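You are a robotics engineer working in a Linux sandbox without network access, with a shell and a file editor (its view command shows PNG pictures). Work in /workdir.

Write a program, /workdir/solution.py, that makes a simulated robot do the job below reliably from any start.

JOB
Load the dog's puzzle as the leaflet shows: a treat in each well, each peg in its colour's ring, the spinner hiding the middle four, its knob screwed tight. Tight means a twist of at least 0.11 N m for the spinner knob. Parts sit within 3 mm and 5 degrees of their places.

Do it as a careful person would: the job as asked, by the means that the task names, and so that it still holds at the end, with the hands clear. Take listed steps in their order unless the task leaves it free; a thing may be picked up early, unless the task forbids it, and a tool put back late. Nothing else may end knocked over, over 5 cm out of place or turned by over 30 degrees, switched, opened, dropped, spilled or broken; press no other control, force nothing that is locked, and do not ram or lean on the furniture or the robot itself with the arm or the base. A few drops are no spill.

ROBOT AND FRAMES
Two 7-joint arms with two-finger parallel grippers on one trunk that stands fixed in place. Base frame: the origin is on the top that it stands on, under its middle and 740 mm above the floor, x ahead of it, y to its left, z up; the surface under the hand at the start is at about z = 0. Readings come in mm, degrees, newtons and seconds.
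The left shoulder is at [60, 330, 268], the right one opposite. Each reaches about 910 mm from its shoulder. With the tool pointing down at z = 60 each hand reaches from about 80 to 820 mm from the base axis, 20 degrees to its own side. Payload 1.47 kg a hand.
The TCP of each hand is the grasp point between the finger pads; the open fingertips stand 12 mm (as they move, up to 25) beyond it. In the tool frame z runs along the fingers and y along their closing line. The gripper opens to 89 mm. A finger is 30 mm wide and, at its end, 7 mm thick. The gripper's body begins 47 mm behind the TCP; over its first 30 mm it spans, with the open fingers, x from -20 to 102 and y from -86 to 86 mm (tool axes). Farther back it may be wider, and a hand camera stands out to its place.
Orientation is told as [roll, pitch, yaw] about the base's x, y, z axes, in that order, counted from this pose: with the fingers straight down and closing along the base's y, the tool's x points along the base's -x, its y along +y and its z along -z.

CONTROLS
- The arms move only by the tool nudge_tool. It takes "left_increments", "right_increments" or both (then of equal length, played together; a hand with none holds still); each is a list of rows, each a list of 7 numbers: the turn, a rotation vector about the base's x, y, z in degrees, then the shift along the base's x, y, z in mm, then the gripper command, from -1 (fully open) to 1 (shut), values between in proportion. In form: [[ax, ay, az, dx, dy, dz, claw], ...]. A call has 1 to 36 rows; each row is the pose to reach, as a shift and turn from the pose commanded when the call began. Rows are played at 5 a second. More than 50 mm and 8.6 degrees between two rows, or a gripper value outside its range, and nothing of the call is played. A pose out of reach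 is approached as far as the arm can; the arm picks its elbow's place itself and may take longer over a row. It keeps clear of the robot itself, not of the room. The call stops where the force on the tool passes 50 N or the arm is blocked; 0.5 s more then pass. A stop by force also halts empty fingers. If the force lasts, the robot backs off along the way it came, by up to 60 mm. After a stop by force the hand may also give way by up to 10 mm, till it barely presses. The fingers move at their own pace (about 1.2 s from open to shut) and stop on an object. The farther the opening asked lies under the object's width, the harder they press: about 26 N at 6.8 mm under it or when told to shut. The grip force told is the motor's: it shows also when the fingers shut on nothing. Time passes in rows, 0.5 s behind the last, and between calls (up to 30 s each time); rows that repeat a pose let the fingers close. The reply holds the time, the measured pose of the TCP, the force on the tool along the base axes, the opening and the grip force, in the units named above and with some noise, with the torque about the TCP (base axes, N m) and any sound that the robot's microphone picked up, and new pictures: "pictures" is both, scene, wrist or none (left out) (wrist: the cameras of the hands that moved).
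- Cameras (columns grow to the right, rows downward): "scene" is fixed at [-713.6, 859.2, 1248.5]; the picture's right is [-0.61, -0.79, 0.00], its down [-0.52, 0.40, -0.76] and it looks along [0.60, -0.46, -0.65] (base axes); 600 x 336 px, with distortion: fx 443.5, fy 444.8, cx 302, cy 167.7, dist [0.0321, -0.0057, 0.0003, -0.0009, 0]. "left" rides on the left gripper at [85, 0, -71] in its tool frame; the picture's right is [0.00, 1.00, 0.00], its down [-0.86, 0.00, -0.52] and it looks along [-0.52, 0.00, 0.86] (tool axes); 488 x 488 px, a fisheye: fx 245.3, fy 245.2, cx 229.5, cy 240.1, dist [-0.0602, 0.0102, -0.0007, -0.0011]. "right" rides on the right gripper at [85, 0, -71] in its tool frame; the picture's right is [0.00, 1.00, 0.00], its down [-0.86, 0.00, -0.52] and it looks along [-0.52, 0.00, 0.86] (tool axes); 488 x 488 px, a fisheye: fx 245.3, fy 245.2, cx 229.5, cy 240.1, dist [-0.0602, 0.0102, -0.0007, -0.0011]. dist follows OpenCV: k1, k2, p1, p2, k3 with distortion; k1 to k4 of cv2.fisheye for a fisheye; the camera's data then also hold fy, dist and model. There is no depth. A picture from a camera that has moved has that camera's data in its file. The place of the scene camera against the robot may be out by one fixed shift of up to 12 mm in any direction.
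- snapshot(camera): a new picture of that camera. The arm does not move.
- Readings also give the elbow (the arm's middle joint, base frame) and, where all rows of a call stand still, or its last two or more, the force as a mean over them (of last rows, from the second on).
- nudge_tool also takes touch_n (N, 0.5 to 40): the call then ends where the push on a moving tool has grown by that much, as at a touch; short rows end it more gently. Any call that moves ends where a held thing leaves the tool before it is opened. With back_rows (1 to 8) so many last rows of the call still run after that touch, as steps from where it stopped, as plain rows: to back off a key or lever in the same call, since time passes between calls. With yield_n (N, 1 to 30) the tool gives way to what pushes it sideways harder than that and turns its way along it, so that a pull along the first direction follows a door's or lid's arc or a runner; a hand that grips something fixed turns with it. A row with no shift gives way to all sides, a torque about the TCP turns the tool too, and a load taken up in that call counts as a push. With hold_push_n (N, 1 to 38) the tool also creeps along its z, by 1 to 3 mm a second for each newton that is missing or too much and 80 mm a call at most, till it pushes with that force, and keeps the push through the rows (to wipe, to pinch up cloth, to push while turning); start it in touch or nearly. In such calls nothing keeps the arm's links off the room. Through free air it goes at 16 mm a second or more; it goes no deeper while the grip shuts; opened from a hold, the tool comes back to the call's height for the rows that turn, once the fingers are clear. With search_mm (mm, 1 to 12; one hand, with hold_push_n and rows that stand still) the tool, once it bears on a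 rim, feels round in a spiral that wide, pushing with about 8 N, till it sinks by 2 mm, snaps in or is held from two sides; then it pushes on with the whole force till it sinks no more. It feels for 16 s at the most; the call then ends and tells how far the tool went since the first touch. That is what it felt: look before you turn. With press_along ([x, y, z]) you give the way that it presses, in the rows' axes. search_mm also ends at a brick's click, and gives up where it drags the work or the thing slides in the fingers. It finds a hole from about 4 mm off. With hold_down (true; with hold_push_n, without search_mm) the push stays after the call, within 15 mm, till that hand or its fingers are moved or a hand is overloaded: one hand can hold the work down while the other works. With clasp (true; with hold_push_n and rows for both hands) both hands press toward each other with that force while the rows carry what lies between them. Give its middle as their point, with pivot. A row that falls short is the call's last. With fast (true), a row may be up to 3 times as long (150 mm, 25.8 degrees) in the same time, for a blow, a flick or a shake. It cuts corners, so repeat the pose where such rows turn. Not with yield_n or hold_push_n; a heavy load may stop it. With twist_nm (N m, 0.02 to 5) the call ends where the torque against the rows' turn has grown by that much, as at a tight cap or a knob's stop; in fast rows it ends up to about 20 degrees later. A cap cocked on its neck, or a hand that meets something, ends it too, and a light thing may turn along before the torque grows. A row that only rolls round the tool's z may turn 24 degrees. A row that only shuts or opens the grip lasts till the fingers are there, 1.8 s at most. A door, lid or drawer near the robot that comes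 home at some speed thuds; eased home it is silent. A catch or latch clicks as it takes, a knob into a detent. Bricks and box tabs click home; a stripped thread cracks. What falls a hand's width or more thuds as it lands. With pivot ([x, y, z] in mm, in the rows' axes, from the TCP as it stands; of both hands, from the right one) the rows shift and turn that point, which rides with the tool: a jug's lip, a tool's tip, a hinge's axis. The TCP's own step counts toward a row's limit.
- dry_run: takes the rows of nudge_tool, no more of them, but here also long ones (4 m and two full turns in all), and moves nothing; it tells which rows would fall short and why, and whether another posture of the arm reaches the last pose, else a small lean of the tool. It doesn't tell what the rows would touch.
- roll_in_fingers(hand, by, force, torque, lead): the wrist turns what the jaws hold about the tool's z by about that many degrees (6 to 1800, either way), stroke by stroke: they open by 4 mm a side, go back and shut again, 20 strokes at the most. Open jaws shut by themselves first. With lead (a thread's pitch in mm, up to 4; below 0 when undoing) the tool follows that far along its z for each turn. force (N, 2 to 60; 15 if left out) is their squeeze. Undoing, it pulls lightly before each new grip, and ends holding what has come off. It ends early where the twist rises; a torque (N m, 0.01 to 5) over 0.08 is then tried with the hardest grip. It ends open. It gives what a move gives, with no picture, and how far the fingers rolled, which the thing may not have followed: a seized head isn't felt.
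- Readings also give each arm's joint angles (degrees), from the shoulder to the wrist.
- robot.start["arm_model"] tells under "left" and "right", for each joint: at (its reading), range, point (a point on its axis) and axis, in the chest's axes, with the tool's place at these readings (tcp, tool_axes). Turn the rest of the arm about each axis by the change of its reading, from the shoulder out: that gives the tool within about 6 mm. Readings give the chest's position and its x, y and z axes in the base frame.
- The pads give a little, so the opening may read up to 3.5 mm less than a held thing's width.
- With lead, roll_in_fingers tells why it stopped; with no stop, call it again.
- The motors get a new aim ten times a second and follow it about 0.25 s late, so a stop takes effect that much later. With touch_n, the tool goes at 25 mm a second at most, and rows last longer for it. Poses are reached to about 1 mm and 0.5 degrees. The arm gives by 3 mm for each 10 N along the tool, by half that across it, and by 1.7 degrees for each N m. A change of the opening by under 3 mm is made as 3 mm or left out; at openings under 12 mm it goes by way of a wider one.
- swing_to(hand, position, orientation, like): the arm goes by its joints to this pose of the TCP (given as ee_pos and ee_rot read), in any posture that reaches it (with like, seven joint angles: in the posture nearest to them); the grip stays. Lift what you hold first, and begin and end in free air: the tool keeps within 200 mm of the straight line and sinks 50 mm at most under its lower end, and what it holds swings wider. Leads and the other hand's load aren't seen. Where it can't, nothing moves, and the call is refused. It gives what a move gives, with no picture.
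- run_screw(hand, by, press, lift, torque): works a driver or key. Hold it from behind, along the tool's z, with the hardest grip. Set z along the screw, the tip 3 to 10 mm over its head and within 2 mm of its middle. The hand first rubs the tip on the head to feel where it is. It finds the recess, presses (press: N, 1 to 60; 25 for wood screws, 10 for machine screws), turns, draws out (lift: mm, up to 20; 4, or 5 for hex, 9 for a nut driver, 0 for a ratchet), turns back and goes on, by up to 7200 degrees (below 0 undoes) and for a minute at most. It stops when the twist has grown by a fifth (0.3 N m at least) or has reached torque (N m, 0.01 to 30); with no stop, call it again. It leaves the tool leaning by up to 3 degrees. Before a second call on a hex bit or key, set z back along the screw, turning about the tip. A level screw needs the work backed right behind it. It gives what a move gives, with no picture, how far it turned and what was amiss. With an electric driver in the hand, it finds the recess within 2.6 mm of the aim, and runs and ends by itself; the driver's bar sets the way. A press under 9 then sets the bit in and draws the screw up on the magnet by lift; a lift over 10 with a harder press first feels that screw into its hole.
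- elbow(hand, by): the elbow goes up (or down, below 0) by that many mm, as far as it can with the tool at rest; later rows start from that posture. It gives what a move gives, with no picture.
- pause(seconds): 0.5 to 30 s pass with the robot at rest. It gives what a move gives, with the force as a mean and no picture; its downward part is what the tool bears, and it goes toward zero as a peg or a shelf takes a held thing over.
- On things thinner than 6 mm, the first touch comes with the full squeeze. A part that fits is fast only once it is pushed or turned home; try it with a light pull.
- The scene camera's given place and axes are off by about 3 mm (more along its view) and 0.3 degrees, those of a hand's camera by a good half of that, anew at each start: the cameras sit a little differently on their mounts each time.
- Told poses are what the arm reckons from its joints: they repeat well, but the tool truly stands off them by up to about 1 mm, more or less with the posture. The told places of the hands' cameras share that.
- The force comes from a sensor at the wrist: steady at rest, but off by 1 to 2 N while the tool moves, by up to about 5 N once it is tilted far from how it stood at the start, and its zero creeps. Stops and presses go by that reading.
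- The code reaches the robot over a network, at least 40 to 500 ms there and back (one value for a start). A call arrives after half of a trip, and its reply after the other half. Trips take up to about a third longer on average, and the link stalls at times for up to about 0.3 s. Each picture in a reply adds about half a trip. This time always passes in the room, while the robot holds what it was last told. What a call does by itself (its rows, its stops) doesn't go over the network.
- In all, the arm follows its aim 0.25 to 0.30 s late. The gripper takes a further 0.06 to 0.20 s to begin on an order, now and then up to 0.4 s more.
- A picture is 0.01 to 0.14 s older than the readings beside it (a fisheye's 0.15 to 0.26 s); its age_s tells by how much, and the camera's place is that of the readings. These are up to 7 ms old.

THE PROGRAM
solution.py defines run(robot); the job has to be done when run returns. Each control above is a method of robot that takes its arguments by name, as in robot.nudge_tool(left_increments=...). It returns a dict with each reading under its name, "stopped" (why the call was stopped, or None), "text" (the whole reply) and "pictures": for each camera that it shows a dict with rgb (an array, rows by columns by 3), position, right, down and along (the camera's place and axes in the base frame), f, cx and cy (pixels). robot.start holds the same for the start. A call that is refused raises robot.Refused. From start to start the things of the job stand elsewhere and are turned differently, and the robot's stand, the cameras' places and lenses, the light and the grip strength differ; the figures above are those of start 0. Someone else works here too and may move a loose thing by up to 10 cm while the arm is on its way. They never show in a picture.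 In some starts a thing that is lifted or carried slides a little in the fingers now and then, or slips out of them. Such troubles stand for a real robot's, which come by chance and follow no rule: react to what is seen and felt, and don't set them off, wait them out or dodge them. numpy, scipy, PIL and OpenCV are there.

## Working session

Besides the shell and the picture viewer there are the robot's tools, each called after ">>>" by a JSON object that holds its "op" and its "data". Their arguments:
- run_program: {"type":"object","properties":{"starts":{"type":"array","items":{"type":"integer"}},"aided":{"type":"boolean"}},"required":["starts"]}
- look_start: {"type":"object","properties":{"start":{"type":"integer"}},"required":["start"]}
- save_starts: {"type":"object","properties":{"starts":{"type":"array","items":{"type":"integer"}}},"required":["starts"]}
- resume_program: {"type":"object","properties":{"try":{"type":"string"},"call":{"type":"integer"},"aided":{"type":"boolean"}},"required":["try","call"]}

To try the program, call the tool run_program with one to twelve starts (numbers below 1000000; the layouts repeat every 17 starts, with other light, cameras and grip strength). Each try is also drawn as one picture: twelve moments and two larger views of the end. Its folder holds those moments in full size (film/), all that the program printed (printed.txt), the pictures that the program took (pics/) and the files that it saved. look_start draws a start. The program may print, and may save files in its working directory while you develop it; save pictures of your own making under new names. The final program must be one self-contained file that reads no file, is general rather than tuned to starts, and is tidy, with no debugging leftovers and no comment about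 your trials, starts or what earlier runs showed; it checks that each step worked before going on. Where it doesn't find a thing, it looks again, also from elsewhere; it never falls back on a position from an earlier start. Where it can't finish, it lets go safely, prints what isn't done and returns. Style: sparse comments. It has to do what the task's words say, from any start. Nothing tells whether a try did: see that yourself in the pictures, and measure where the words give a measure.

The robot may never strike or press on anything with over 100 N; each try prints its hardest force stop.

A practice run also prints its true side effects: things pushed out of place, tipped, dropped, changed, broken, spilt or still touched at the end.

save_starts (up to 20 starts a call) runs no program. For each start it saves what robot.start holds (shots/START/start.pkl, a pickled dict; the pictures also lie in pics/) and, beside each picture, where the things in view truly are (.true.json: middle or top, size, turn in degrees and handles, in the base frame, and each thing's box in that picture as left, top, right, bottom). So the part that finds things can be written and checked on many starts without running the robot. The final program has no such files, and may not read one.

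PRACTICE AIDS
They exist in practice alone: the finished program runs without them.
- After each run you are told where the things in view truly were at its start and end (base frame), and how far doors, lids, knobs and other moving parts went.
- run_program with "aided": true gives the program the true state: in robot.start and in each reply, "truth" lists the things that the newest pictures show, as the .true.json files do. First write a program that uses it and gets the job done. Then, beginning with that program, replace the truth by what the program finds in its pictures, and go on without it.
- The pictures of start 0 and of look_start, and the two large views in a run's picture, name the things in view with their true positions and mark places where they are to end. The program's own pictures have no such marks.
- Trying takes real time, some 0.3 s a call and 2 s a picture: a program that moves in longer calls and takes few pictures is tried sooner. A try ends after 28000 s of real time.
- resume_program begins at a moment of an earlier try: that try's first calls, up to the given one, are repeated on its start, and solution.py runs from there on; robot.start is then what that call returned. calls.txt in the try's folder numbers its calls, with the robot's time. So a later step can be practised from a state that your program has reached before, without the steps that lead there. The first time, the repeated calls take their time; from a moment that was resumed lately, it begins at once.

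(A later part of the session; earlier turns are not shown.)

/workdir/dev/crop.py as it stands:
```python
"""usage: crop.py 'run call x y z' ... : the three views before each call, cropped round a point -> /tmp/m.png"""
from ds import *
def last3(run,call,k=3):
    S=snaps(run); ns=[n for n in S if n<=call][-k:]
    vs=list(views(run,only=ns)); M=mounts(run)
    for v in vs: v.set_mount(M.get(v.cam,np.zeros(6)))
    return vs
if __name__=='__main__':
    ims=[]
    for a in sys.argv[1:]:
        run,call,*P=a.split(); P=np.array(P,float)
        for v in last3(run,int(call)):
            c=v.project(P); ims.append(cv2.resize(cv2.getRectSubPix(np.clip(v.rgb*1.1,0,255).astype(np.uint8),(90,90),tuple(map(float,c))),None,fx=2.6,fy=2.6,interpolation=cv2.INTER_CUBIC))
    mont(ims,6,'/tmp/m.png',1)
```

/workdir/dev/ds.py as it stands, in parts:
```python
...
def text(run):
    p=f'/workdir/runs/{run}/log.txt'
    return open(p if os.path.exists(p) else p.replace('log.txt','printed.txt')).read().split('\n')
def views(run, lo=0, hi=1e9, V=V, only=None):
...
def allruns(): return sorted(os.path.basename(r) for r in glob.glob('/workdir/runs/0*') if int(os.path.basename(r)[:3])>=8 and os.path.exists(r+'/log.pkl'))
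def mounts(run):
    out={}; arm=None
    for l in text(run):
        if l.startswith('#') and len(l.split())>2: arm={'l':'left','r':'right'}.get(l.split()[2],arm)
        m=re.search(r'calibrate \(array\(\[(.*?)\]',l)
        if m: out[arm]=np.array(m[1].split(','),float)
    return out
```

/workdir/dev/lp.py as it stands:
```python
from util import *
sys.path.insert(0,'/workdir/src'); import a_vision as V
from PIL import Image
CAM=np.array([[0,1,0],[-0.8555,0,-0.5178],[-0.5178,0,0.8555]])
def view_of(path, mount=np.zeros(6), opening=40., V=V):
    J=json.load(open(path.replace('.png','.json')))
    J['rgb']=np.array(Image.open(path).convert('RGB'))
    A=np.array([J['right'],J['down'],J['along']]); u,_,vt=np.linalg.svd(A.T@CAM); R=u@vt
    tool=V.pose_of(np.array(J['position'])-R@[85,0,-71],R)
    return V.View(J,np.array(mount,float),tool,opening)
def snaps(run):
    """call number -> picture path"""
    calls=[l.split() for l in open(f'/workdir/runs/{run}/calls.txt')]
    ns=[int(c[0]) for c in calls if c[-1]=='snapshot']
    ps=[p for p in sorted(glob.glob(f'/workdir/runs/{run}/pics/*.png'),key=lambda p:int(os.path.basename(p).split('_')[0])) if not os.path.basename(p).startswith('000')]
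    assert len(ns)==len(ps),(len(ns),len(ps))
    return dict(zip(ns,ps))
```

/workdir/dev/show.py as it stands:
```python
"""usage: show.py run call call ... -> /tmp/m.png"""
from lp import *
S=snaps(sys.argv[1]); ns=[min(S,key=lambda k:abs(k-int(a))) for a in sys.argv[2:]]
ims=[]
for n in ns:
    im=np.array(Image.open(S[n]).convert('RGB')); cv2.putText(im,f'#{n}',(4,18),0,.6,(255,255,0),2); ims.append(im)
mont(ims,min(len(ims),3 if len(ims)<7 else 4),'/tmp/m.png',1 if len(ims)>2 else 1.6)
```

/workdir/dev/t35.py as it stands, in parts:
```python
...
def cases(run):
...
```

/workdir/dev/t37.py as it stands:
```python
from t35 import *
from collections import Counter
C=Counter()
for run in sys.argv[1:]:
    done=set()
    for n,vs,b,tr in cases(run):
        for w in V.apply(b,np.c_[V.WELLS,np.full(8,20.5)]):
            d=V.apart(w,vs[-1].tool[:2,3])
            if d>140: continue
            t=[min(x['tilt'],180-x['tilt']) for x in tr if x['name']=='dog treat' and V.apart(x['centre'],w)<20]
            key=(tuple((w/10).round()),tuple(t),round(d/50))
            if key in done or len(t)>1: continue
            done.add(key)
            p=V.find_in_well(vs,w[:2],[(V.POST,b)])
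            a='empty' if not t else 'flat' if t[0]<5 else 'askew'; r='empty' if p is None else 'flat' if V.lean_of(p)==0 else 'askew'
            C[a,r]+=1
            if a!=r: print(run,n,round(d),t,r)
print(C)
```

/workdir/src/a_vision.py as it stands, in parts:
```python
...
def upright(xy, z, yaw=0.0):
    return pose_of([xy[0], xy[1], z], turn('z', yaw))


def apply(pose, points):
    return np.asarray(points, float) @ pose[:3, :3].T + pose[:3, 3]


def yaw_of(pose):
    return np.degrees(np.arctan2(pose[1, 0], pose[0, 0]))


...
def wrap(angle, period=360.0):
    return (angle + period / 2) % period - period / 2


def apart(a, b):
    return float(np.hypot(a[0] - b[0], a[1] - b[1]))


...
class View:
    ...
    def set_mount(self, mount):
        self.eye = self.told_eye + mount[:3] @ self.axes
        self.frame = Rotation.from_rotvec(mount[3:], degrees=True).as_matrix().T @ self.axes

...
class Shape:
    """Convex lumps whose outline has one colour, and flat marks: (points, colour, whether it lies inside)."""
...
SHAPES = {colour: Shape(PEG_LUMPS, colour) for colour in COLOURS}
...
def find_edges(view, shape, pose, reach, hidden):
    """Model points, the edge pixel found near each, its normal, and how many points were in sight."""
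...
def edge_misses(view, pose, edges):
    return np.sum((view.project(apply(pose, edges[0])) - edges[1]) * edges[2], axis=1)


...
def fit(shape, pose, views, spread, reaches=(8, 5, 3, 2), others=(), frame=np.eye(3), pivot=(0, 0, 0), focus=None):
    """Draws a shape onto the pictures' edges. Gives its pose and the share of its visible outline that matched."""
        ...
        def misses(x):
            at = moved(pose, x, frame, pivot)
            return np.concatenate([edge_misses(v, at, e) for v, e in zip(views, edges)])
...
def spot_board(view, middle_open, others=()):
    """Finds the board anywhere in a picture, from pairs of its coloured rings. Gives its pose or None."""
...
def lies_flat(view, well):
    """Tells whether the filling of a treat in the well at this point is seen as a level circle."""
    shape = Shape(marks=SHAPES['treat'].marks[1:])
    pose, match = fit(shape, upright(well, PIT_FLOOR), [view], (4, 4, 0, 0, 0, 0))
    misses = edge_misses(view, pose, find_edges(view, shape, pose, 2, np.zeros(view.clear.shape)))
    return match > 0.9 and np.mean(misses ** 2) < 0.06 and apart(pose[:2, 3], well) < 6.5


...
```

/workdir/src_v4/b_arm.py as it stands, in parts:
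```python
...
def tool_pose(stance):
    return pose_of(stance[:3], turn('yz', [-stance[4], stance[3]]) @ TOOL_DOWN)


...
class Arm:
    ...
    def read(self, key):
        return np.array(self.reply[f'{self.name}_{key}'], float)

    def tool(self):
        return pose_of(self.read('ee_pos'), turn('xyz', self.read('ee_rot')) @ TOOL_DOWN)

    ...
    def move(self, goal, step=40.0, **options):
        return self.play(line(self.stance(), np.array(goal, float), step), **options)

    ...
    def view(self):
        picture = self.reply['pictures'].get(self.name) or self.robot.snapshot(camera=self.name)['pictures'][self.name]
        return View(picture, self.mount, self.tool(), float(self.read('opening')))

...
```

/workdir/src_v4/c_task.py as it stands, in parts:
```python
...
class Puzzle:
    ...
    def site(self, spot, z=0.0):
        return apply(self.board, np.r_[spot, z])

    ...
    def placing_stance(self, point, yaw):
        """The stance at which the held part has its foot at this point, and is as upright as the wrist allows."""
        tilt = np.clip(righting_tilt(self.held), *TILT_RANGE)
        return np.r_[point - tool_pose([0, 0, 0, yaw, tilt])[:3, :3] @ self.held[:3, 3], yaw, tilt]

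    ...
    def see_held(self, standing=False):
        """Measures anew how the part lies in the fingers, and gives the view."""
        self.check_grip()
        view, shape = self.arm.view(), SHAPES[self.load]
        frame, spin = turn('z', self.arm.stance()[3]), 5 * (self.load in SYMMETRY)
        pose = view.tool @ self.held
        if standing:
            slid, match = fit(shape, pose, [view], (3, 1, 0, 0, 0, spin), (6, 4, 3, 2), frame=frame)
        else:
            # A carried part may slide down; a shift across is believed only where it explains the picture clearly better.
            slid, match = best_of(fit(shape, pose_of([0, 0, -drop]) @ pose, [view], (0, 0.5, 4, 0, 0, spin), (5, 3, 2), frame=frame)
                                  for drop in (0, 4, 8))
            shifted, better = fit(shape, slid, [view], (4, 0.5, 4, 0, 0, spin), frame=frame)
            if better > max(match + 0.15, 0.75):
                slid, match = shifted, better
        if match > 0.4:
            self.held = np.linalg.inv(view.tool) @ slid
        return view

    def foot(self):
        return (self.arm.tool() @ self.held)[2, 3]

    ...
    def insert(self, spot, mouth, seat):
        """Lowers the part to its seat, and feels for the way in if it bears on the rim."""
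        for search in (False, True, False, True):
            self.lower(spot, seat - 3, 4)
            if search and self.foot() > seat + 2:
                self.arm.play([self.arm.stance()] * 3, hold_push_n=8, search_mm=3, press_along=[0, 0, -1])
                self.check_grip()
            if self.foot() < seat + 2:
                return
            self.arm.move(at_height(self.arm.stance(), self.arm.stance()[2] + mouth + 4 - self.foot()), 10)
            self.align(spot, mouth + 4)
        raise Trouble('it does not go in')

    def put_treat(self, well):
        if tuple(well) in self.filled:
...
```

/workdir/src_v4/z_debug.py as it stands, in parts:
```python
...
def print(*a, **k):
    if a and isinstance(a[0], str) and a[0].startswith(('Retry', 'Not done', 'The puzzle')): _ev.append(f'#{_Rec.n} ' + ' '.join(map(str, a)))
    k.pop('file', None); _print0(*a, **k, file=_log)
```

```bash
cd /workdir && awk '/^#115 /,/^#128 /' runs/021_start29/log.txt | cut -c1-260; cd dev; python3 show.py 021_start29 116 122 126
```

```text
#115 t188.3 l grip<pick<fetch<bring<put_on  p[429.9, 330.7, 34.2] r[0.1, -0.1, 85.4] F[0.2, 0.2, -0.2] T0.02 w29.5/28.0 J3=-18.3 
   fit see_held spinner [430.16 330.71  -0.  ] yaw 62.9 lean 0.0 d[-0.34 -0.29  0.  ] m0.92
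#117 t190.6 l move<rise<pick<fetch<bring  p[429.5, 330.8, 145.6] r[0.1, -0.1, 85.4] F[0.1, 0.2, -1.1] T0.01 w29.5/27.4 J3=-17.6 
#119 t193.9 l travel<approach<bring<put_on  p[289.5, 34.2, 145.2] r[0.1, 0.1, 22.1] F[0.2, 0.1, -0.7] T0.0 w29.5/28.2 J3=5.0 
   fit see_held spinner [289.48  34.01 111.36] yaw -0.4 lean 0.2 d[0.   0.1  0.36] m0.79
   fit see_held spinner [289.48  34.   111.34] yaw -0.4 lean 0.2 d[0.   0.09 4.34] m0.80
   fit see_held spinner [289.47  34.02 110.53] yaw -0.4 lean 0.2 d[0.   0.11 7.53] m0.48
   fit see_held spinner [290.1   34.17 110.71] yaw -0.4 lean 0.2 d[ 0.64 -0.08 -0.63] m0.88
   fit refine board [290.47  34.51  -0.03] yaw 89.9 lean 0.0 d[ 0.4  -0.04 -0.03] m1.00
#121 t195.8 l align<bring<put_on  p[290.2, 34.7, 116.5] r[0.1, 0.1, 22.1] F[0.1, -0.1, -0.9] T0.0 w29.5/27.8 J3=5.1 
   fit see_held spinner [290.16  34.55  82.82] yaw -0.3 lean 0.2 d[0.   0.05 0.19] m0.91
   fit see_held spinner [290.16  34.55  82.82] yaw -0.3 lean 0.2 d[0.   0.05 4.18] m0.91
   fit see_held spinner [290.16  34.55  82.8 ] yaw -0.3 lean 0.2 d[0.   0.05 8.16] m0.89
   fit see_held spinner [290.42  34.61  82.55] yaw -0.4 lean 0.2 d[ 0.26 -0.04 -0.27] m0.92
   fit refine board [290.12  34.3    0.15] yaw 89.9 lean 0.0 d[-0.34 -0.21  0.15] m0.96
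#123 t199.2 l lower<insert<put_on {'touch_n': 4} p[290.1, 34.5, 97.0] r[0.0, -0.1, 22.1] F[-0.1, -0.1, -1.0] T0.0 w29.5/28.0 J3=5.4 stopped in row 10 (left hand): the force on the tool changed by as much as was asked; the 
#124 t200.4 l move<insert<put_on  p[290.1, 34.4, 114.9] r[-0.1, -0.1, 22.1] F[0.2, 0.0, -1.0] T0.0 w29.5/28.2 J3=5.4 
#125 t201.6 l align<insert<put_on  p[290.2, 34.3, 114.6] r[0.0, -0.1, 22.6] F[0.2, 0.1, -1.3] T0.0 w29.5/28.0 J3=5.5 
   fit see_held spinner [290.38  33.93  80.51] yaw 0.1 lean 0.1 d[ 0.   -0.23 -0.41] m0.94
   fit see_held spinner [290.38  33.93  80.51] yaw 0.1 lean 0.1 d[ 0.   -0.23  3.58] m0.94
   fit see_held spinner [290.38  33.92  80.47] yaw 0.1 lean 0.1 d[ 0.   -0.23  7.55] m0.91
   fit see_held spinner [290.42  33.92  80.47] yaw 0.1 lean 0.1 d[ 0.04 -0.02 -0.04] m0.94
   fit refine board [290.11  34.21   0.09] yaw 89.9 lean 0.0 d[-0.01 -0.08  0.09] m0.97
#127 t205.4 l lower<insert<put_on {'touch_n': 4} p[290.4, 34.7, 89.8] r[0.1, -0.1, 22.6] F[-0.5, 1.7, 2.6] T-0.01 w7.6/27.8 J3=5.7 stopped in row 12 (left hand): the held thing left the tool; the commanded pose is now the
Retrying: it is not in the fingers
#128 t206.8 l grip<let_go<recover  p[290.7, 34.1, 89.4] r[0.1, -0.1, 22.6] F[0.5, 0.2, -0.2] T0.01 w21.2/0.1 J3=5.7 
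```

View /tmp/m.png

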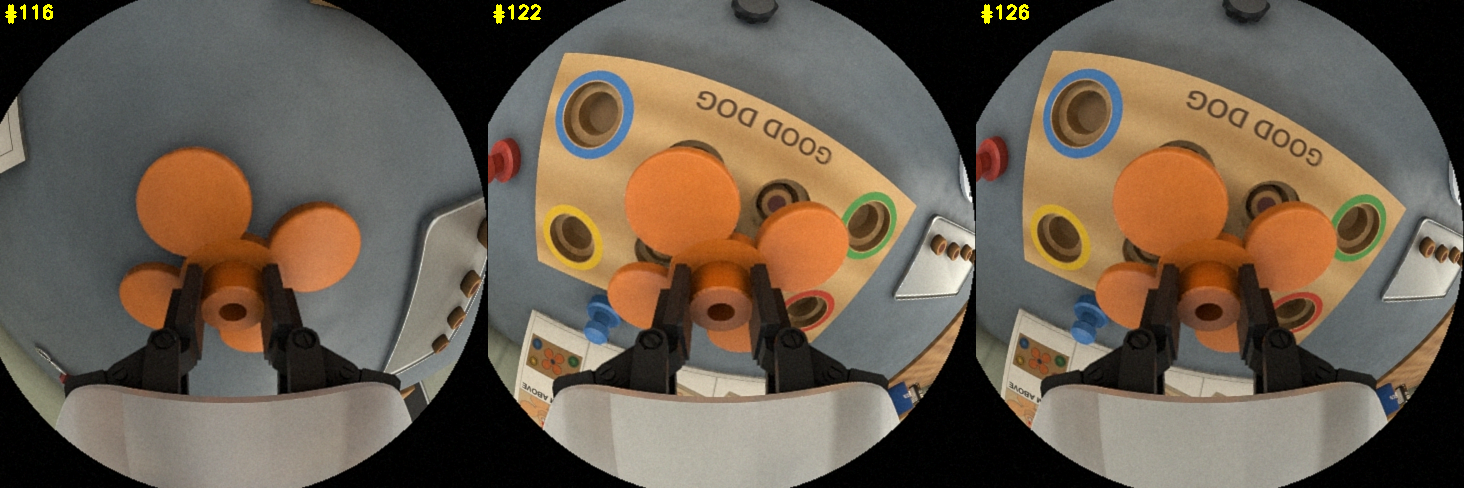

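```bash
cd /workdir/dev && cat t38.py | head -40; grep -h "fit lies_flat\|not seen flat" ../runs/021_start17/log.txt ../runs/021_start31/log.txt | cut -c1-140
```

```text
from crop import *
ok=tot=0
for run in allruns():
    if int(run[:3])>10: continue
    ns=[int(l.split()[0][1:])+1 for l in text(run) if 'rise<let_go<put_treat' in l]; M=mounts(run)
    for v in views(run,only=ns):
        v.set_mount(M.get(v.cam,np.zeros(6))); b=V.spot_board(v,True)
        if b is None: b=V.spot_board(v,False)
        if b is None: continue
        w=min(V.apply(b,np.c_[V.WELLS,np.zeros(8)]),key=lambda w:V.apart(w,v.tool[:2,3]))
        r=V.lies_flat(v,w); ok+=r; tot+=1
        if not r: print(run,v.n,end='; ')
print(ok,tot)
   fit lies_flat board [297.13  38.43   7.  ] yaw 0.0 lean 0.0 d[-0.1   0.22 -0.  ] m1.00
Retrying: the treat is not seen flat in its well
   fit lies_flat board [254.99  89.3    7.  ] yaw 0.0 lean 0.0 d[ 0.73  1.65 -0.  ] m1.00
Retrying: the treat is not seen flat in its well
   fit lies_flat board [206.84  43.68   7.  ] yaw 0.0 lean 0.0 d[ 2.06 -0.75 -0.  ] m1.00
Retrying: the treat is not seen flat in its well
   fit lies_flat board [248.4   -5.02   7.  ] yaw -0.0 lean 0.0 d[ 0.36  0.64 -0.  ] m1.00
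   fit lies_flat board [364.46 -10.46   7.  ] yaw 0.0 lean 0.0 d[ 0.3  -0.43 -0.  ] m1.00
   fit lies_flat board [215.65 160.34   7.  ] yaw 0.0 lean 0.0 d[ 0.01  0.04 -0.  ] m1.00
   fit lies_flat board [136.8   92.28   7.  ] yaw 0.0 lean 0.0 d[-0.01  0.06 -0.  ] m1.00
Retrying: the treat is not seen flat in its well
   fit lies_flat board [286.31 -79.37   7.  ] yaw 0.0 lean 0.0 d[ 0.47 -0.2  -0.  ] m1.00
Retrying: the treat is not seen flat in its well
   fit lies_flat board [354.32  51.97   7.  ] yaw 0.0 lean 0.0 d[ 0.14  3.59 -0.  ] m1.00
   fit lies_flat board [292.87  68.76   7.  ] yaw -0.0 lean 0.0 d[ 1.22  1.37 -0.  ] m1.00
   fit lies_flat board [272.26   4.44   7.  ] yaw 0.0 lean 0.0 d[ 0.62 -0.85 -0.  ] m1.00
   fit lies_flat board [333.9  -14.29   7.  ] yaw 0.0 lean 0.0 d[ 0.03 -0.76 -0.  ] m1.00
   fit lies_flat board [436.1   44.07   7.  ] yaw -0.0 lean 0.0 d[-0.98  0.83 -0.  ] m1.00
   fit lies_flat board [220.54 109.95   7.  ] yaw 0.0 lean 0.0 d[ 0.39 -1.35 -0.  ] m1.00
Retrying: the treat is not seen flat in its well
   fit lies_flat board [188.58  12.76   7.  ] yaw -0.0 lean 0.0 d[ 0.11  0.58 -0.  ] m1.00
   fit lies_flat board [405.89 -57.39   7.  ] yaw 0.0 lean 0.0 d[ 1.17 -0.88 -0.  ] m1.00
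```

```bash
cd /workdir/dev && cat > t47.py <<'EOF'
from ds import *
def stats(view,well):
    shape = V.Shape(marks=V.SHAPES['treat'].marks[1:])
    pose, match = V.fit(shape, V.upright(well, V.PIT_FLOOR), [view], (4, 4, 0, 0, 0, 0))
    m = V.edge_misses(view, pose, V.find_edges(view, shape, pose, 2, np.zeros(view.clear.shape)))
    return match, np.mean(m**2) if len(m) else 9, np.mean(m) if len(m) else 9, V.apart(pose[:2,3],well)
A=[]
for run in allruns():
    if run[:3] not in('009','010','021'): continue
    ns=[int(l.split()[0][1:])+1 for l in text(run) if 'rise<let_go<put_treat' in l]; M=mounts(run)
    for v in views(run,only=ns):
        v.set_mount(M.get(v.cam,np.zeros(6))); b=V.spot_board(v,True)
        if b is None: b=V.spot_board(v,False)
        if b is None: continue
        w=min(V.apply(b,np.c_[V.WELLS,np.zeros(8)]),key=lambda w:V.apart(w,v.tool[:2,3]))
        s=stats(v,w); A.append(s)
        if s[1]>0.05 or s[0]<.95: print(run,v.n,np.round(s,3))
A=np.array(A); print(len(A),np.percentile(A[:,1],[50,90,99]),np.percentile(A[:,2],[1,10,50,90,99]),np.percentile(A[:,1]-A[:,2]**2,[50,90,99,100]))
EOF
python3 t47.py; ls t3[5-9].py t4[0-4].py; head -5 t37.py t39.py
```

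```text
010_start17 60 [1.   0.06 0.23 0.64]
010_start17 96 [1.   0.06 0.21 0.42]
010_start18 84 [1.   0.06 0.2  1.85]
010_start18 177 [1.   0.07 0.25 2.01]
010_start18 195 [1.   0.08 0.26 0.86]
010_start22 29 [1.   0.07 0.24 0.75]
010_start22 47 [1.   0.06 0.21 0.32]
010_start22 184 [1.   0.07 0.25 2.02]
010_start23 28 [1.   0.05 0.2  0.63]
010_start23 160 [1.   0.06 0.23 0.46]
021_start17 55 [1.   0.07 0.25 0.2 ]
021_start17 85 [1.   0.07 0.24 1.82]
021_start17 111 [1.   0.06 0.22 2.21]
021_start17 137 [1.   0.05 0.2  0.74]
021_start17 240 [1.   0.06 0.21 0.55]
021_start17 259 [1.   0.06 0.23 0.05]
021_start17 278 [1.   0.06 0.24 0.04]
021_start17 306 [1.   0.06 0.22 0.53]
021_start31 228 [1.   0.07 0.25 1.42]
248 [0.02 0.04 0.07] [-0.04  0.    0.07  0.19  0.25] [0.01 0.02 0.03 0.03]
t35.py
t36.py
t37.py
t38.py
t40.py
t41.py
t42.py
t43.py
t44.py
==> t37.py <==
from t35 import *
from collections import Counter
C=Counter()
for run in sys.argv[1:]:
    done=set()head: cannot open 't39.py' for reading: No such file or directory
```

```bash
cd /workdir/dev && cat t37.py; sed -n 1,30p t35.py
```

```text
from t35 import *
from collections import Counter
C=Counter()
for run in sys.argv[1:]:
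    done=set()
    for n,vs,b,tr in cases(run):
        for w in V.apply(b,np.c_[V.WELLS,np.full(8,20.5)]):
            d=V.apart(w,vs[-1].tool[:2,3])
            if d>140: continue
            t=[min(x['tilt'],180-x['tilt']) for x in tr if x['name']=='dog treat' and V.apart(x['centre'],w)<20]
            key=(tuple((w/10).round()),tuple(t),round(d/50))
            if key in done or len(t)>1: continue
            done.add(key)
            p=V.find_in_well(vs,w[:2],[(V.POST,b)])
            a='empty' if not t else 'flat' if t[0]<5 else 'askew'; r='empty' if p is None else 'flat' if V.lean_of(p)==0 else 'askew'
            C[a,r]+=1
            if a!=r: print(run,n,round(d),t,r)
print(C)
from crop import *
import time
def cases(run):
    log=pickle.load(open(f'/workdir/runs/{run}/log.pkl','rb')); T=text(run); n=0; b=None; k=0; pend=False
    for l in T:
        if l.startswith('#'):
            n=int(l.split()[0][1:]); pend='travel<look_round' in l or 'travel<examine' in l
            k=k+1 if pend else 0
        m=re.search(r'fit refine board \[(.*?)\] yaw (\S+)',l)
        if m:
            b=V.upright(np.array(m[1].split(),float)[:2],0,float(m[2]))
            if pend and k==3:
                k=0; tr={}
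                for e in log[n-4:n+2]:
                    if isinstance(e[2],dict) and 'truth' in e[2]:
                        t=e[2]['truth']; t=t['things'] if isinstance(t,dict) else t
                        for x in t: tr[tuple(x['centre'])]=x
                yield n,last3(run,n+1),b,list(tr.values())
if __name__=='__main__':
  sh=V.SHAPES['treat']; pv=np.array([0,0,8.]); ims=[]
  for run in sys.argv[1:]:
    done=set()
    for n,vs,b,tr in cases(run):
        for w in V.apply(b,np.c_[V.WELLS,np.full(8,20.5)]):
            if V.apart(w,vs[-1].tool[:2,3])>75: continue
            t=[(tuple((x['centre']-w).round()[:2].tolist()),x['tilt'],x['yaw']) for x in tr if x['name']=='dog treat' and V.apart(x['centre'],w)<20]
            key=(tuple((w/10).round()),tuple(x[1:] for x in t))
            if key in done or len(t)>1 or t and t[0][1]%180<5: continue
            done.add(key)
            fits=[V.fit(sh,V.pose_of(w+r@[0,0,o-8],r),vs,(3,3,1,10,10,10),(5,3,2),[(V.POST,b)],pivot=pv) for lean,o in ((42,0),(62,0),(90,0),(90,6)) for az in range(0,360,30) for r in [V.turn('yz',[lean,az])]]
```

```bash
cd /workdir/dev && cat > t48.py <<'EOF'
from t35 import *
def stats(view,well):
    shape = V.Shape(marks=V.SHAPES['treat'].marks[1:])
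    pose, match = V.fit(shape, V.upright(well, V.PIT_FLOOR), [view], (4, 4, 0, 0, 0, 0))
    m = V.edge_misses(view, pose, V.find_edges(view, shape, pose, 2, np.zeros(view.clear.shape)))
    return match, np.var(m) if len(m) else 9, np.mean(m) if len(m) else 9, V.apart(pose[:2,3],well)
k=0
for run in allruns():
    if not 11<=int(run[:3])<=16: continue
    done=set()
    for n,vs,b,tr in cases(run):
        for w in V.apply(b,np.c_[V.WELLS,np.full(8,20.5)]):
            if V.apart(w,vs[-1].tool[:2,3])>60: continue
            t=[min(x['tilt'],180-x['tilt']) for x in tr if x['name']=='dog treat' and V.apart(x['centre'],w)<20]
            key=(tuple((w/10).round()),tuple(t))
            if key in done or len(t)!=1 or t[0]<5: continue
            done.add(key)
            for v in vs:
                s=stats(v,w); k+=1
                if s[0]>.8: print(run,n,t,np.round(s,3))
print(k)
EOF
python3 t48.py 2>&1 | tail -30
```

```text
013_start2 336 [39] [ 1.    0.08 -0.47  2.46]
013_start3 130 [41] [ 1.    0.21 -0.3   1.46]
015_start4 60 [46] [ 1.    0.08 -0.02  1.58]
015_start4 263 [58] [0.81 0.49 0.18 5.6 ]
015_start4 263 [58] [ 0.81  0.4  -0.01  6.33]
015_start4 275 [39] [0.91 0.59 0.28 0.83]
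015_start4 289 [35] [0.88 0.59 0.31 2.22]
015_start4 289 [35] [0.94 0.39 0.13 0.9 ]
015_start5 113 [47] [0.94 0.43 0.3  2.78]
015_start5 331 [51] [1.   0.25 0.28 1.96]
015_start5 410 [40] [ 0.81  0.22 -0.14  4.02]
015_start5 410 [40] [ 1.    0.23 -0.02  4.39]
015_start5 460 [40] [ 1.    0.12 -0.46  3.77]
016_start0 131 [41] [ 1.    0.07 -0.37  1.8 ]
016_start3 124 [47] [1.   0.36 0.28 2.57]
016_start3 192 [43] [0.97 0.36 0.16 3.39]
016_start3 246 [48] [ 0.97  0.33 -0.17  1.49]
016_start3 258 [42] [ 1.    0.2  -0.11  0.91]
016_start3 258 [42] [ 0.88  0.36 -0.05  4.33]
016_start3 298 [45] [ 0.94  0.27 -0.33  0.44]
016_start3 311 [39] [ 0.84  0.32 -0.12  3.95]
016_start3 311 [39] [ 1.    0.14 -0.21  0.75]
016_start3 394 [58] [0.94 0.23 0.41 4.31]
117
```

```bash
cd /workdir && for r in runs/021*; do awk '/fit measure knob/{print $0}' $r/log.txt | sed 's/.*knob \[//; s/\] yaw.* m/ m/' | sort -k4 -t' ' | awk '{m=substr($NF,2)+0; if(m>b){b=m;z=$3}} END{printf "%s/%s  ", z, b}'; done; echo; cat bdrop.sh; cat src/x_drop.py | head -70
```

```text
65.41/0.78  65.7/0.86  64.67/0.71  65.13/0.84  64.98/0.84  64.76/0.77  64.72/0.91  64.89/0.86  
#!/bin/bash
# usage: bdrop.sh 'python settings'
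cd /workdir
( cat src/a_vision.py src/b_arm.py src/c_task.py; echo; echo "SEED=0; SKIP_TREATS=ONLY_TREATS=False; $1"; cat src/x_drop.py src/z_debug.py ) > solution.py
python3 -c "import ast;ast.parse(open('solution.py').read())"


# ---- practice harness: the program itself lets parts go, to exercise the recovery
import random as _rnd
_PLAN = PLAN
_grasps0, _align0, _ex0, _work0 = Puzzle.grasps, Puzzle.align, Puzzle.examine, Puzzle.work
def _next(self, kind):
    return _PLAN[0][1] if _PLAN and _PLAN[0][0] == ('peg' if kind in COLOURS else kind) else None
def _grasps(self, kind, pose, target):
    opts = _grasps0(self, kind, pose, target)
    if (_next(self, kind) or '').startswith('side') and lean_of(pose) < 6:
        opts = [(p + self.crowding(s2, 45, pose[:2, 3]), a, s2) for p, a, s in opts for s2 in [self.grasp_stance(kind, pose, s[3], 30)]]
    return sorted(opts, key=lambda o: o[0])
def _align(self, spot, z):
    mode = _next(self, self.load)
    if mode is None or mode == 'none':
        if mode: _PLAN.pop(0)
        return _align0(self, spot, z)
    _PLAN.pop(0)
    a = self.arm; how, where = mode.split('-')
    for _ in range(999):
        loc = np.array([_rnd.uniform(-230, 230), _rnd.uniform(-170, 170)])
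        if where == 'pit': loc = np.array(spot, float)
        xy = self.site(loc)[:2]
        ob = on_board(self.board, xy, -15); off = not on_board(self.board, xy, 16)
        far = all(apart(xy, c[:2]) > c[2] + 50 for c in self.columns())
        if where == 'pit' or far and 300 < apart(xy, a.base) < 560 and 150 < xy[0] < 470 and \
                {'board': ob and min(apart(loc, w) for w in WELLS) > 33, 'table': off and not on_board(self.board, xy, 60), 'wall': off and on_board(self.board, xy, 19),
                 'any': True}[where]: break
    _off = np.array([_rnd.uniform(-5, 5), _rnd.uniform(-5, 5), 0])
    floor = 36 if where in ('board', 'pit') else 0
    tilt = -55 if how in ('side', 'tilt') else a.stance()[4]
    def st(roll):
        yaw = a.yaw_for(xy, roll); R = tool_pose([0, 0, 0, yaw, tilt]); P = R @ self.held
        mid = apply(P, [0, 0, 8]); low = SHAPES[self.load].levels(P)[0]; mid = mid + (where == 'pit') * _off
        return np.r_[xy - mid[:2], (floor + 4 - low) if how == 'side' else 140, yaw, tilt]
    ss = [st(r) for r in range(20, 341, 20)]
    s = self.approach([(self.strain(a, s) + self.crowding(s, 45, None, floor > 0) + _rnd.random() * 5, a, s) for s in ss])
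    a.move(s, 5, touch_n=4)
    w = a.asked_opening; a.grip(50); a.rise(); a.grip(0)
    print(f'Retrying: HARNESS let {self.load} go, {mode} at {xy.round()}')
    self.check_grip()
def _examine(self, xy):
    _ex0(self, xy)
    name = {'treat': 'treat', 'knob': 'knob', 'spinner': 'clover'}.get(self.kind, 'peg')
    tr = next((R['truth'] for _, _, R in self.robot.log[::-1] if isinstance(R, dict) and 'truth' in R), [])
    tr = tr['things'] if isinstance(tr, dict) else tr
    odd = [(t['centre'], t['tilt']) for t in tr if name in t['name'] and 'tin' not in t['name'] and (t['tilt'] % 180 > 3 or t['centre'][2] not in (12, 16)) and apart(t['centre'], xy) < 220]
    s = self.stray; odd = str(odd).replace('.0', '')
    print(f"Retrying: EXAMINED {self.kind} stray", None if s is None else (apply(s, [0, 0, SHAPES[self.kind].height / 2]).round(1), round(lean_of(s))), 'truth', odd)
Puzzle.grasps, Puzzle.align, Puzzle.examine = _grasps, _align, _examine
_fw0 = find_in_well
def find_in_well(views, well, others):
    p = _fw0(views, well, others)
    tr = next((R['truth'] for _, _, R in _Rec.me.log[::-1] if isinstance(R, dict) and 'truth' in R), [])
    tr = tr['things'] if isinstance(tr, dict) else tr
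    t = [((t['centre'][:2] - well).round().tolist(), t['tilt']) for t in tr if t['name'] == 'dog treat' and apart(t['centre'], well) < 20]
    if t or p is not None: print('Retrying: WEDGED', None if p is None else round(lean_of(p)), t)
    return p
def _work(self):
    _rnd.seed(int(abs(self.robot.start['left_ee_pos'][0]) * 10) + SEED)
    if SKIP_TREATS: self.put_treat = lambda well: None
    if ONLY_TREATS: self.put_on = self.put_knob = self.square_spinner = self.put_peg = lambda *a: None
    return _work0(self)
Puzzle.work = _work
```

```bash
cd /workdir && python3 - <<'EOF'
import re
p='src/a_vision.py'; s=open(p).read()
s=s.replace("return match > 0.9 and np.mean(misses ** 2) < 0.06 and apart(pose[:2, 3], well) < 6.5","return match > 0.9 and misses.var() < 0.04 and -0.2 < misses.mean() < 0.4 and apart(pose[:2, 3], well) < 6.5")
open(p,'w').write(s)
p='src/c_task.py'; s=open(p).read()
s=s.replace("if better > max(match + 0.15, 0.75):","if better > max(match + 0.15, 0.65):")
s=s.replace("""            if self.foot() < seat + 2:
                return
            self.arm.move(""","""            if self.foot() < seat + 2:
                return
            if self.foot() > mouth - 1.5:
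                # On the rim its height is known, so the picture tells how far it has shifted in the fingers.
                self.held[:3, 3] += self.arm.tool()[2, :3] * (mouth - self.foot())
                self.see_held(standing=True)
            self.arm.move(""")
open(p,'w').write(s)
EOF
cat > src/x_turn.py <<'EOF'


# ---- practice harness: the spinner is put on askew, to exercise its correction
_fit_st0, _work1 = Puzzle.fitting_stance, Puzzle.work
def _fs(self, spot, z, yaw):
    if self.load != 'spinner': return _fit_st0(self, spot, z, yaw)
    off = (25, -14, 40, -6)[int(abs(self.robot.start['left_ee_pos'][0]) * 10) % 4]
    yaw += wrap(yaw_of(self.board) + off - yaw_of(tool_pose(self.placing_stance(np.zeros(3), yaw)) @ self.held), 90)
    return self.placing_stance(self.site(spot, z), yaw)
def _w(self):
    self.put_treat = lambda well: None
    self.put_peg = lambda c: None
    return _work1(self)
Puzzle.fitting_stance, Puzzle.work = _fs, _w
EOF
cat src/a_vision.py src/b_arm.py src/c_task.py src/x_turn.py src/z_debug.py > solution.py
```

```text
(no output)
```

>>> {"op": "run_program", "data": {"starts": [0,1,2,7], "aided": true}}

```text
start 0: the program ran to its end; ended at 339 s after 120 calls; force stops 0; side effects: none; picture: runs/025_start0/film.png
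truly, at the start (base frame, mm): dog puzzle board middle [252.0, 41.0, 39.0], turned -49.0 degrees; dog treat middle [284.0, 495.0, 12.0], turned -109.0 degrees; dog treat middle [262.0, 444.0, 12.0], turned -109.0 degrees; dog treat middle [247.0, 389.0, 12.0], turned -109.0 degrees; dog treat middle [224.0, 334.0, 12.0], turned -109.0 degrees; dog treat middle [338.0, 474.0, 12.0], turned -109.0 degrees; dog treat middle [317.0, 424.0, 12.0], turned -109.0 degrees; dog treat middle [301.0, 371.0, 12.0], turned -109.0 degrees; dog treat middle [280.0, 316.0, 12.0], turned -109.0 degrees; puzzle peg middle [464.0, -251.0, 26.0], turned 29.0 degrees; puzzle peg middle [452.0, -402.0, 26.0], turned 115.0 degrees; puzzle peg middle [484.0, -85.0, 26.0], turned -34.0 degrees; puzzle peg middle [278.0, -251.0, 26.0], turned 19.0 degrees; clover spinner middle [599.0, 268.0, 14.0], turned -105.0 degrees; spinner knob middle [113.0, -229.0, 10.0], turned 98.0 degrees; leaflet middle [651.0, -55.0, 133.0], turned -84.0 degrees
truly, at the end (base frame, mm): dog puzzle board middle [252.0, 41.0, 39.0], turned -49.0 degrees; dog treat middle [284.0, 495.0, 12.0], turned -109.0 degrees; dog treat middle [262.0, 444.0, 12.0], turned -109.0 degrees; dog treat middle [247.0, 389.0, 12.0], turned -109.0 degrees; dog treat middle [224.0, 334.0, 12.0], turned -109.0 degrees; dog treat middle [338.0, 474.0, 12.0], turned -109.0 degrees; dog treat middle [317.0, 424.0, 12.0], turned -109.0 degrees; dog treat middle [301.0, 371.0, 12.0], turned -109.0 degrees; dog treat middle [280.0, 316.0, 12.0], turned -109.0 degrees; puzzle peg middle [464.0, -251.0, 26.0], turned 29.0 degrees; puzzle peg middle [452.0, -402.0, 26.0], turned 115.0 degrees; puzzle peg middle [484.0, -85.0, 26.0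], turned -34.0 degrees; puzzle peg middle [278.0, -251.0, 26.0], turned 19.0 degrees; clover spinner middle [253.0, 41.0, 50.0], turned -140.0 degrees; treat tin middle [281.0, 406.0, 5.0], turned -109.0 degrees; can of pet food middle [705.0, -505.0, 55.0], turned -115.0 degrees
#120 The puzzle is loaded.

start 1: the program ran to its end; ended at 295 s after 80 calls; force stops 0; side effects: none; picture: runs/025_start1/film.png
truly, at the start (base frame, mm): dog puzzle board middle [268.0, -50.0, 39.0], turned -104.0 degrees; dog treat middle [178.0, 405.0, 12.0], turned -88.0 degrees; dog treat middle [176.0, 350.0, 12.0], turned -88.0 degrees; dog treat middle [182.0, 292.0, 12.0], turned -88.0 degrees; dog treat middle [180.0, 232.0, 12.0], turned -88.0 degrees; dog treat middle [236.0, 405.0, 12.0], turned -88.0 degrees; dog treat middle [234.0, 350.0, 12.0], turned -88.0 degrees; dog treat middle [239.0, 295.0, 12.0], turned -88.0 degrees; dog treat middle [239.0, 237.0, 12.0], turned -88.0 degrees; puzzle peg middle [213.0, -304.0, 26.0], turned -113.0 degrees; puzzle peg middle [481.0, 39.0, 26.0], turned -64.0 degrees; puzzle peg middle [482.0, -107.0, 26.0], turned -99.0 degrees; puzzle peg middle [471.0, -217.0, 26.0], turned -150.0 degrees; clover spinner middle [407.0, 369.0, 14.0], turned -166.0 degrees; spinner knob middle [339.0, -306.0, 10.0], turned 97.0 degrees; leaflet middle [634.0, -15.0, 133.0], turned -90.0 degrees
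truly, at the end (base frame, mm): dog puzzle board middle [268.0, -50.0, 39.0], turned -104.0 degrees; dog treat middle [178.0, 405.0, 12.0], turned -88.0 degrees; dog treat middle [176.0, 350.0, 12.0], turned -88.0 degrees; dog treat middle [182.0, 292.0, 12.0], turned -88.0 degrees; dog treat middle [180.0, 232.0, 12.0], turned -88.0 degrees; dog treat middle [236.0, 405.0, 12.0], turned -88.0 degrees; dog treat middle [234.0, 350.0, 12.0], turned -88.0 degrees; dog treat middle [239.0, 295.0, 12.0], turned -88.0 degrees; dog treat middle [239.0, 237.0, 12.0], turned -88.0 degrees; puzzle peg middle [213.0, -304.0, 26.0], turned -113.0 degrees; puzzle peg middle [481.0, 39.0, 26.0], turned -64.0 degrees; puzzle peg middle [482.0, -107.0, 26.0], turned -99.0 degrees; puzzle peg middle [471.0, -217.0, 26.0], turned -150.0 degrees; clover spinner middle [267.0, -50.0, 50.0], turned 76.0 degrees; spinner knob middle [268.0, -50.0, 75.0], turned 172.0 degrees; treat tin middle [208.0, 320.0, 5.0], turned -88.0 degrees
#80 The puzzle is loaded.

start 2: the program ran to its end; ended at 260 s after 72 calls; force stops 0; side effects: none; picture: runs/025_start2/film.png
truly, at the start (base frame, mm): dog puzzle board middle [234.0, -97.0, 39.0], turned 15.0 degrees; dog treat middle [202.0, 306.0, 12.0], turned -82.0 degrees; dog treat middle [205.0, 251.0, 12.0], turned -82.0 degrees; dog treat middle [217.0, 194.0, 12.0], turned -82.0 degrees; dog treat middle [221.0, 135.0, 12.0], turned -82.0 degrees; dog treat middle [259.0, 312.0, 12.0], turned -82.0 degrees; dog treat middle [263.0, 257.0, 12.0], turned -82.0 degrees; dog treat middle [273.0, 203.0, 12.0], turned -82.0 degrees; dog treat middle [279.0, 145.0, 12.0], turned -82.0 degrees; puzzle peg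 middle [533.0, -415.0, 26.0], turned 173.0 degrees; puzzle peg middle [267.0, -352.0, 26.0], turned -4.0 degrees; puzzle peg middle [450.0, -321.0, 26.0], turned 91.0 degrees; puzzle peg middle [487.0, -192.0, 26.0], turned -50.0 degrees; clover spinner middle [464.0, 210.0, 14.0], turned -131.0 degrees; spinner knob middle [199.0, -305.0, 10.0], turned 91.0 degrees; leaflet middle [686.0, -109.0, 133.0], turned -89.0 degrees
truly, at the end (base frame, mm): dog puzzle board middle [234.0, -97.0, 39.0], turned 15.0 degrees; dog treat middle [202.0, 306.0, 12.0], turned -82.0 degrees; dog treat middle [205.0, 251.0, 12.0], turned -82.0 degrees; dog treat middle [217.0, 194.0, 12.0], turned -82.0 degrees; dog treat middle [221.0, 135.0, 12.0], turned -82.0 degrees; dog treat middle [259.0, 312.0, 12.0], turned -82.0 degrees; dog treat middle [263.0, 257.0, 12.0], turned -82.0 degrees; dog treat middle [273.0, 203.0, 12.0], turned -82.0 degrees; dog treat middle [279.0, 145.0, 12.0], turned -82.0 degrees; puzzle peg middle [533.0, -415.0, 26.0], turned 173.0 degrees; puzzle peg middle [267.0, -352.0, 26.0], turned -4.0 degrees; puzzle peg middle [450.0, -321.0, 26.0], turned 91.0 degrees; puzzle peg middle [487.0, -192.0, 26.0], turned -50.0 degrees; clover spinner middle [234.0, -97.0, 50.0], turned -166.0 degrees; spinner knob middle [234.0, -97.0, 75.0], turned -176.0 degrees; treat tin middle [240.0, 225.0, 5.0], turned -82.0 degrees
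#72 The puzzle is loaded.

start 7: the program ran to its end; ended at 288 s after 80 calls; force stops 0; side effects: none; picture: runs/025_start7/film.png
truly, at the start (base frame, mm): dog puzzle board middle [364.0, -245.0, 39.0], turned -20.0 degrees; dog treat middle [248.0, 157.0, 12.0], turned -119.0 degrees; dog treat middle [218.0, 111.0, 12.0], turned -119.0 degrees; dog treat middle [193.0, 59.0, 12.0], turned -119.0 degrees; dog treat middle [160.0, 9.0, 12.0], turned -119.0 degrees; dog treat middle [298.0, 127.0, 12.0], turned -119.0 degrees; dog treat middle [268.0, 81.0, 12.0], turned -119.0 degrees; dog treat middle [243.0, 31.0, 12.0], turned -119.0 degrees; dog treat middle [212.0, -18.0, 12.0], turned -119.0 degrees; puzzle peg middle [480.0, -439.0, 26.0], turned -158.0 degrees; puzzle peg middle [131.0, -565.0, 26.0], turned -4.0 degrees; puzzle peg middle [329.0, -462.0, 26.0], turned -98.0 degrees; puzzle peg middle [241.0, -522.0, 26.0], turned -138.0 degrees; clover spinner middle [515.0, 71.0, 14.0], turned -133.0 degrees; spinner knob middle [231.0, -591.0, 10.0], turned -150.0 degrees; treat tin middle [230.0, 69.0, 5.0], turned -119.0 degrees
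truly, at the end (base frame, mm): dog puzzle board middle [363.0, -245.0, 39.0], turned -20.0 degrees; dog treat middle [248.0, 157.0, 12.0], turned -119.0 degrees; dog treat middle [218.0, 111.0, 12.0], turned -119.0 degrees; dog treat middle [193.0, 59.0, 12.0], turned -119.0 degrees; dog treat middle [160.0, 9.0, 12.0], turned -119.0 degrees; dog treat middle [298.0, 127.0, 12.0], turned -119.0 degrees; dog treat middle [268.0, 81.0, 12.0], turned -119.0 degrees; dog treat middle [243.0, 31.0, 12.0], turned -119.0 degrees; dog treat middle [212.0, -18.0, 12.0], turned -119.0 degrees; puzzle peg middle [480.0, -439.0, 26.0], turned -158.0 degrees; puzzle peg middle [131.0, -565.0, 26.0], turned -4.0 degrees; puzzle peg middle [329.0, -462.0, 26.0], turned -98.0 degrees; puzzle peg middle [241.0, -522.0, 26.0], turned -138.0 degrees; clover spinner middle [363.0, -246.0, 50.0], turned -111.0 degrees; spinner knob middle [363.0, -245.0, 75.0], turned -47.0 degrees; fruit hopper middle [260.0, 675.0, 23.0], turned -90.0 degrees
#80 The puzzle is loaded.
```

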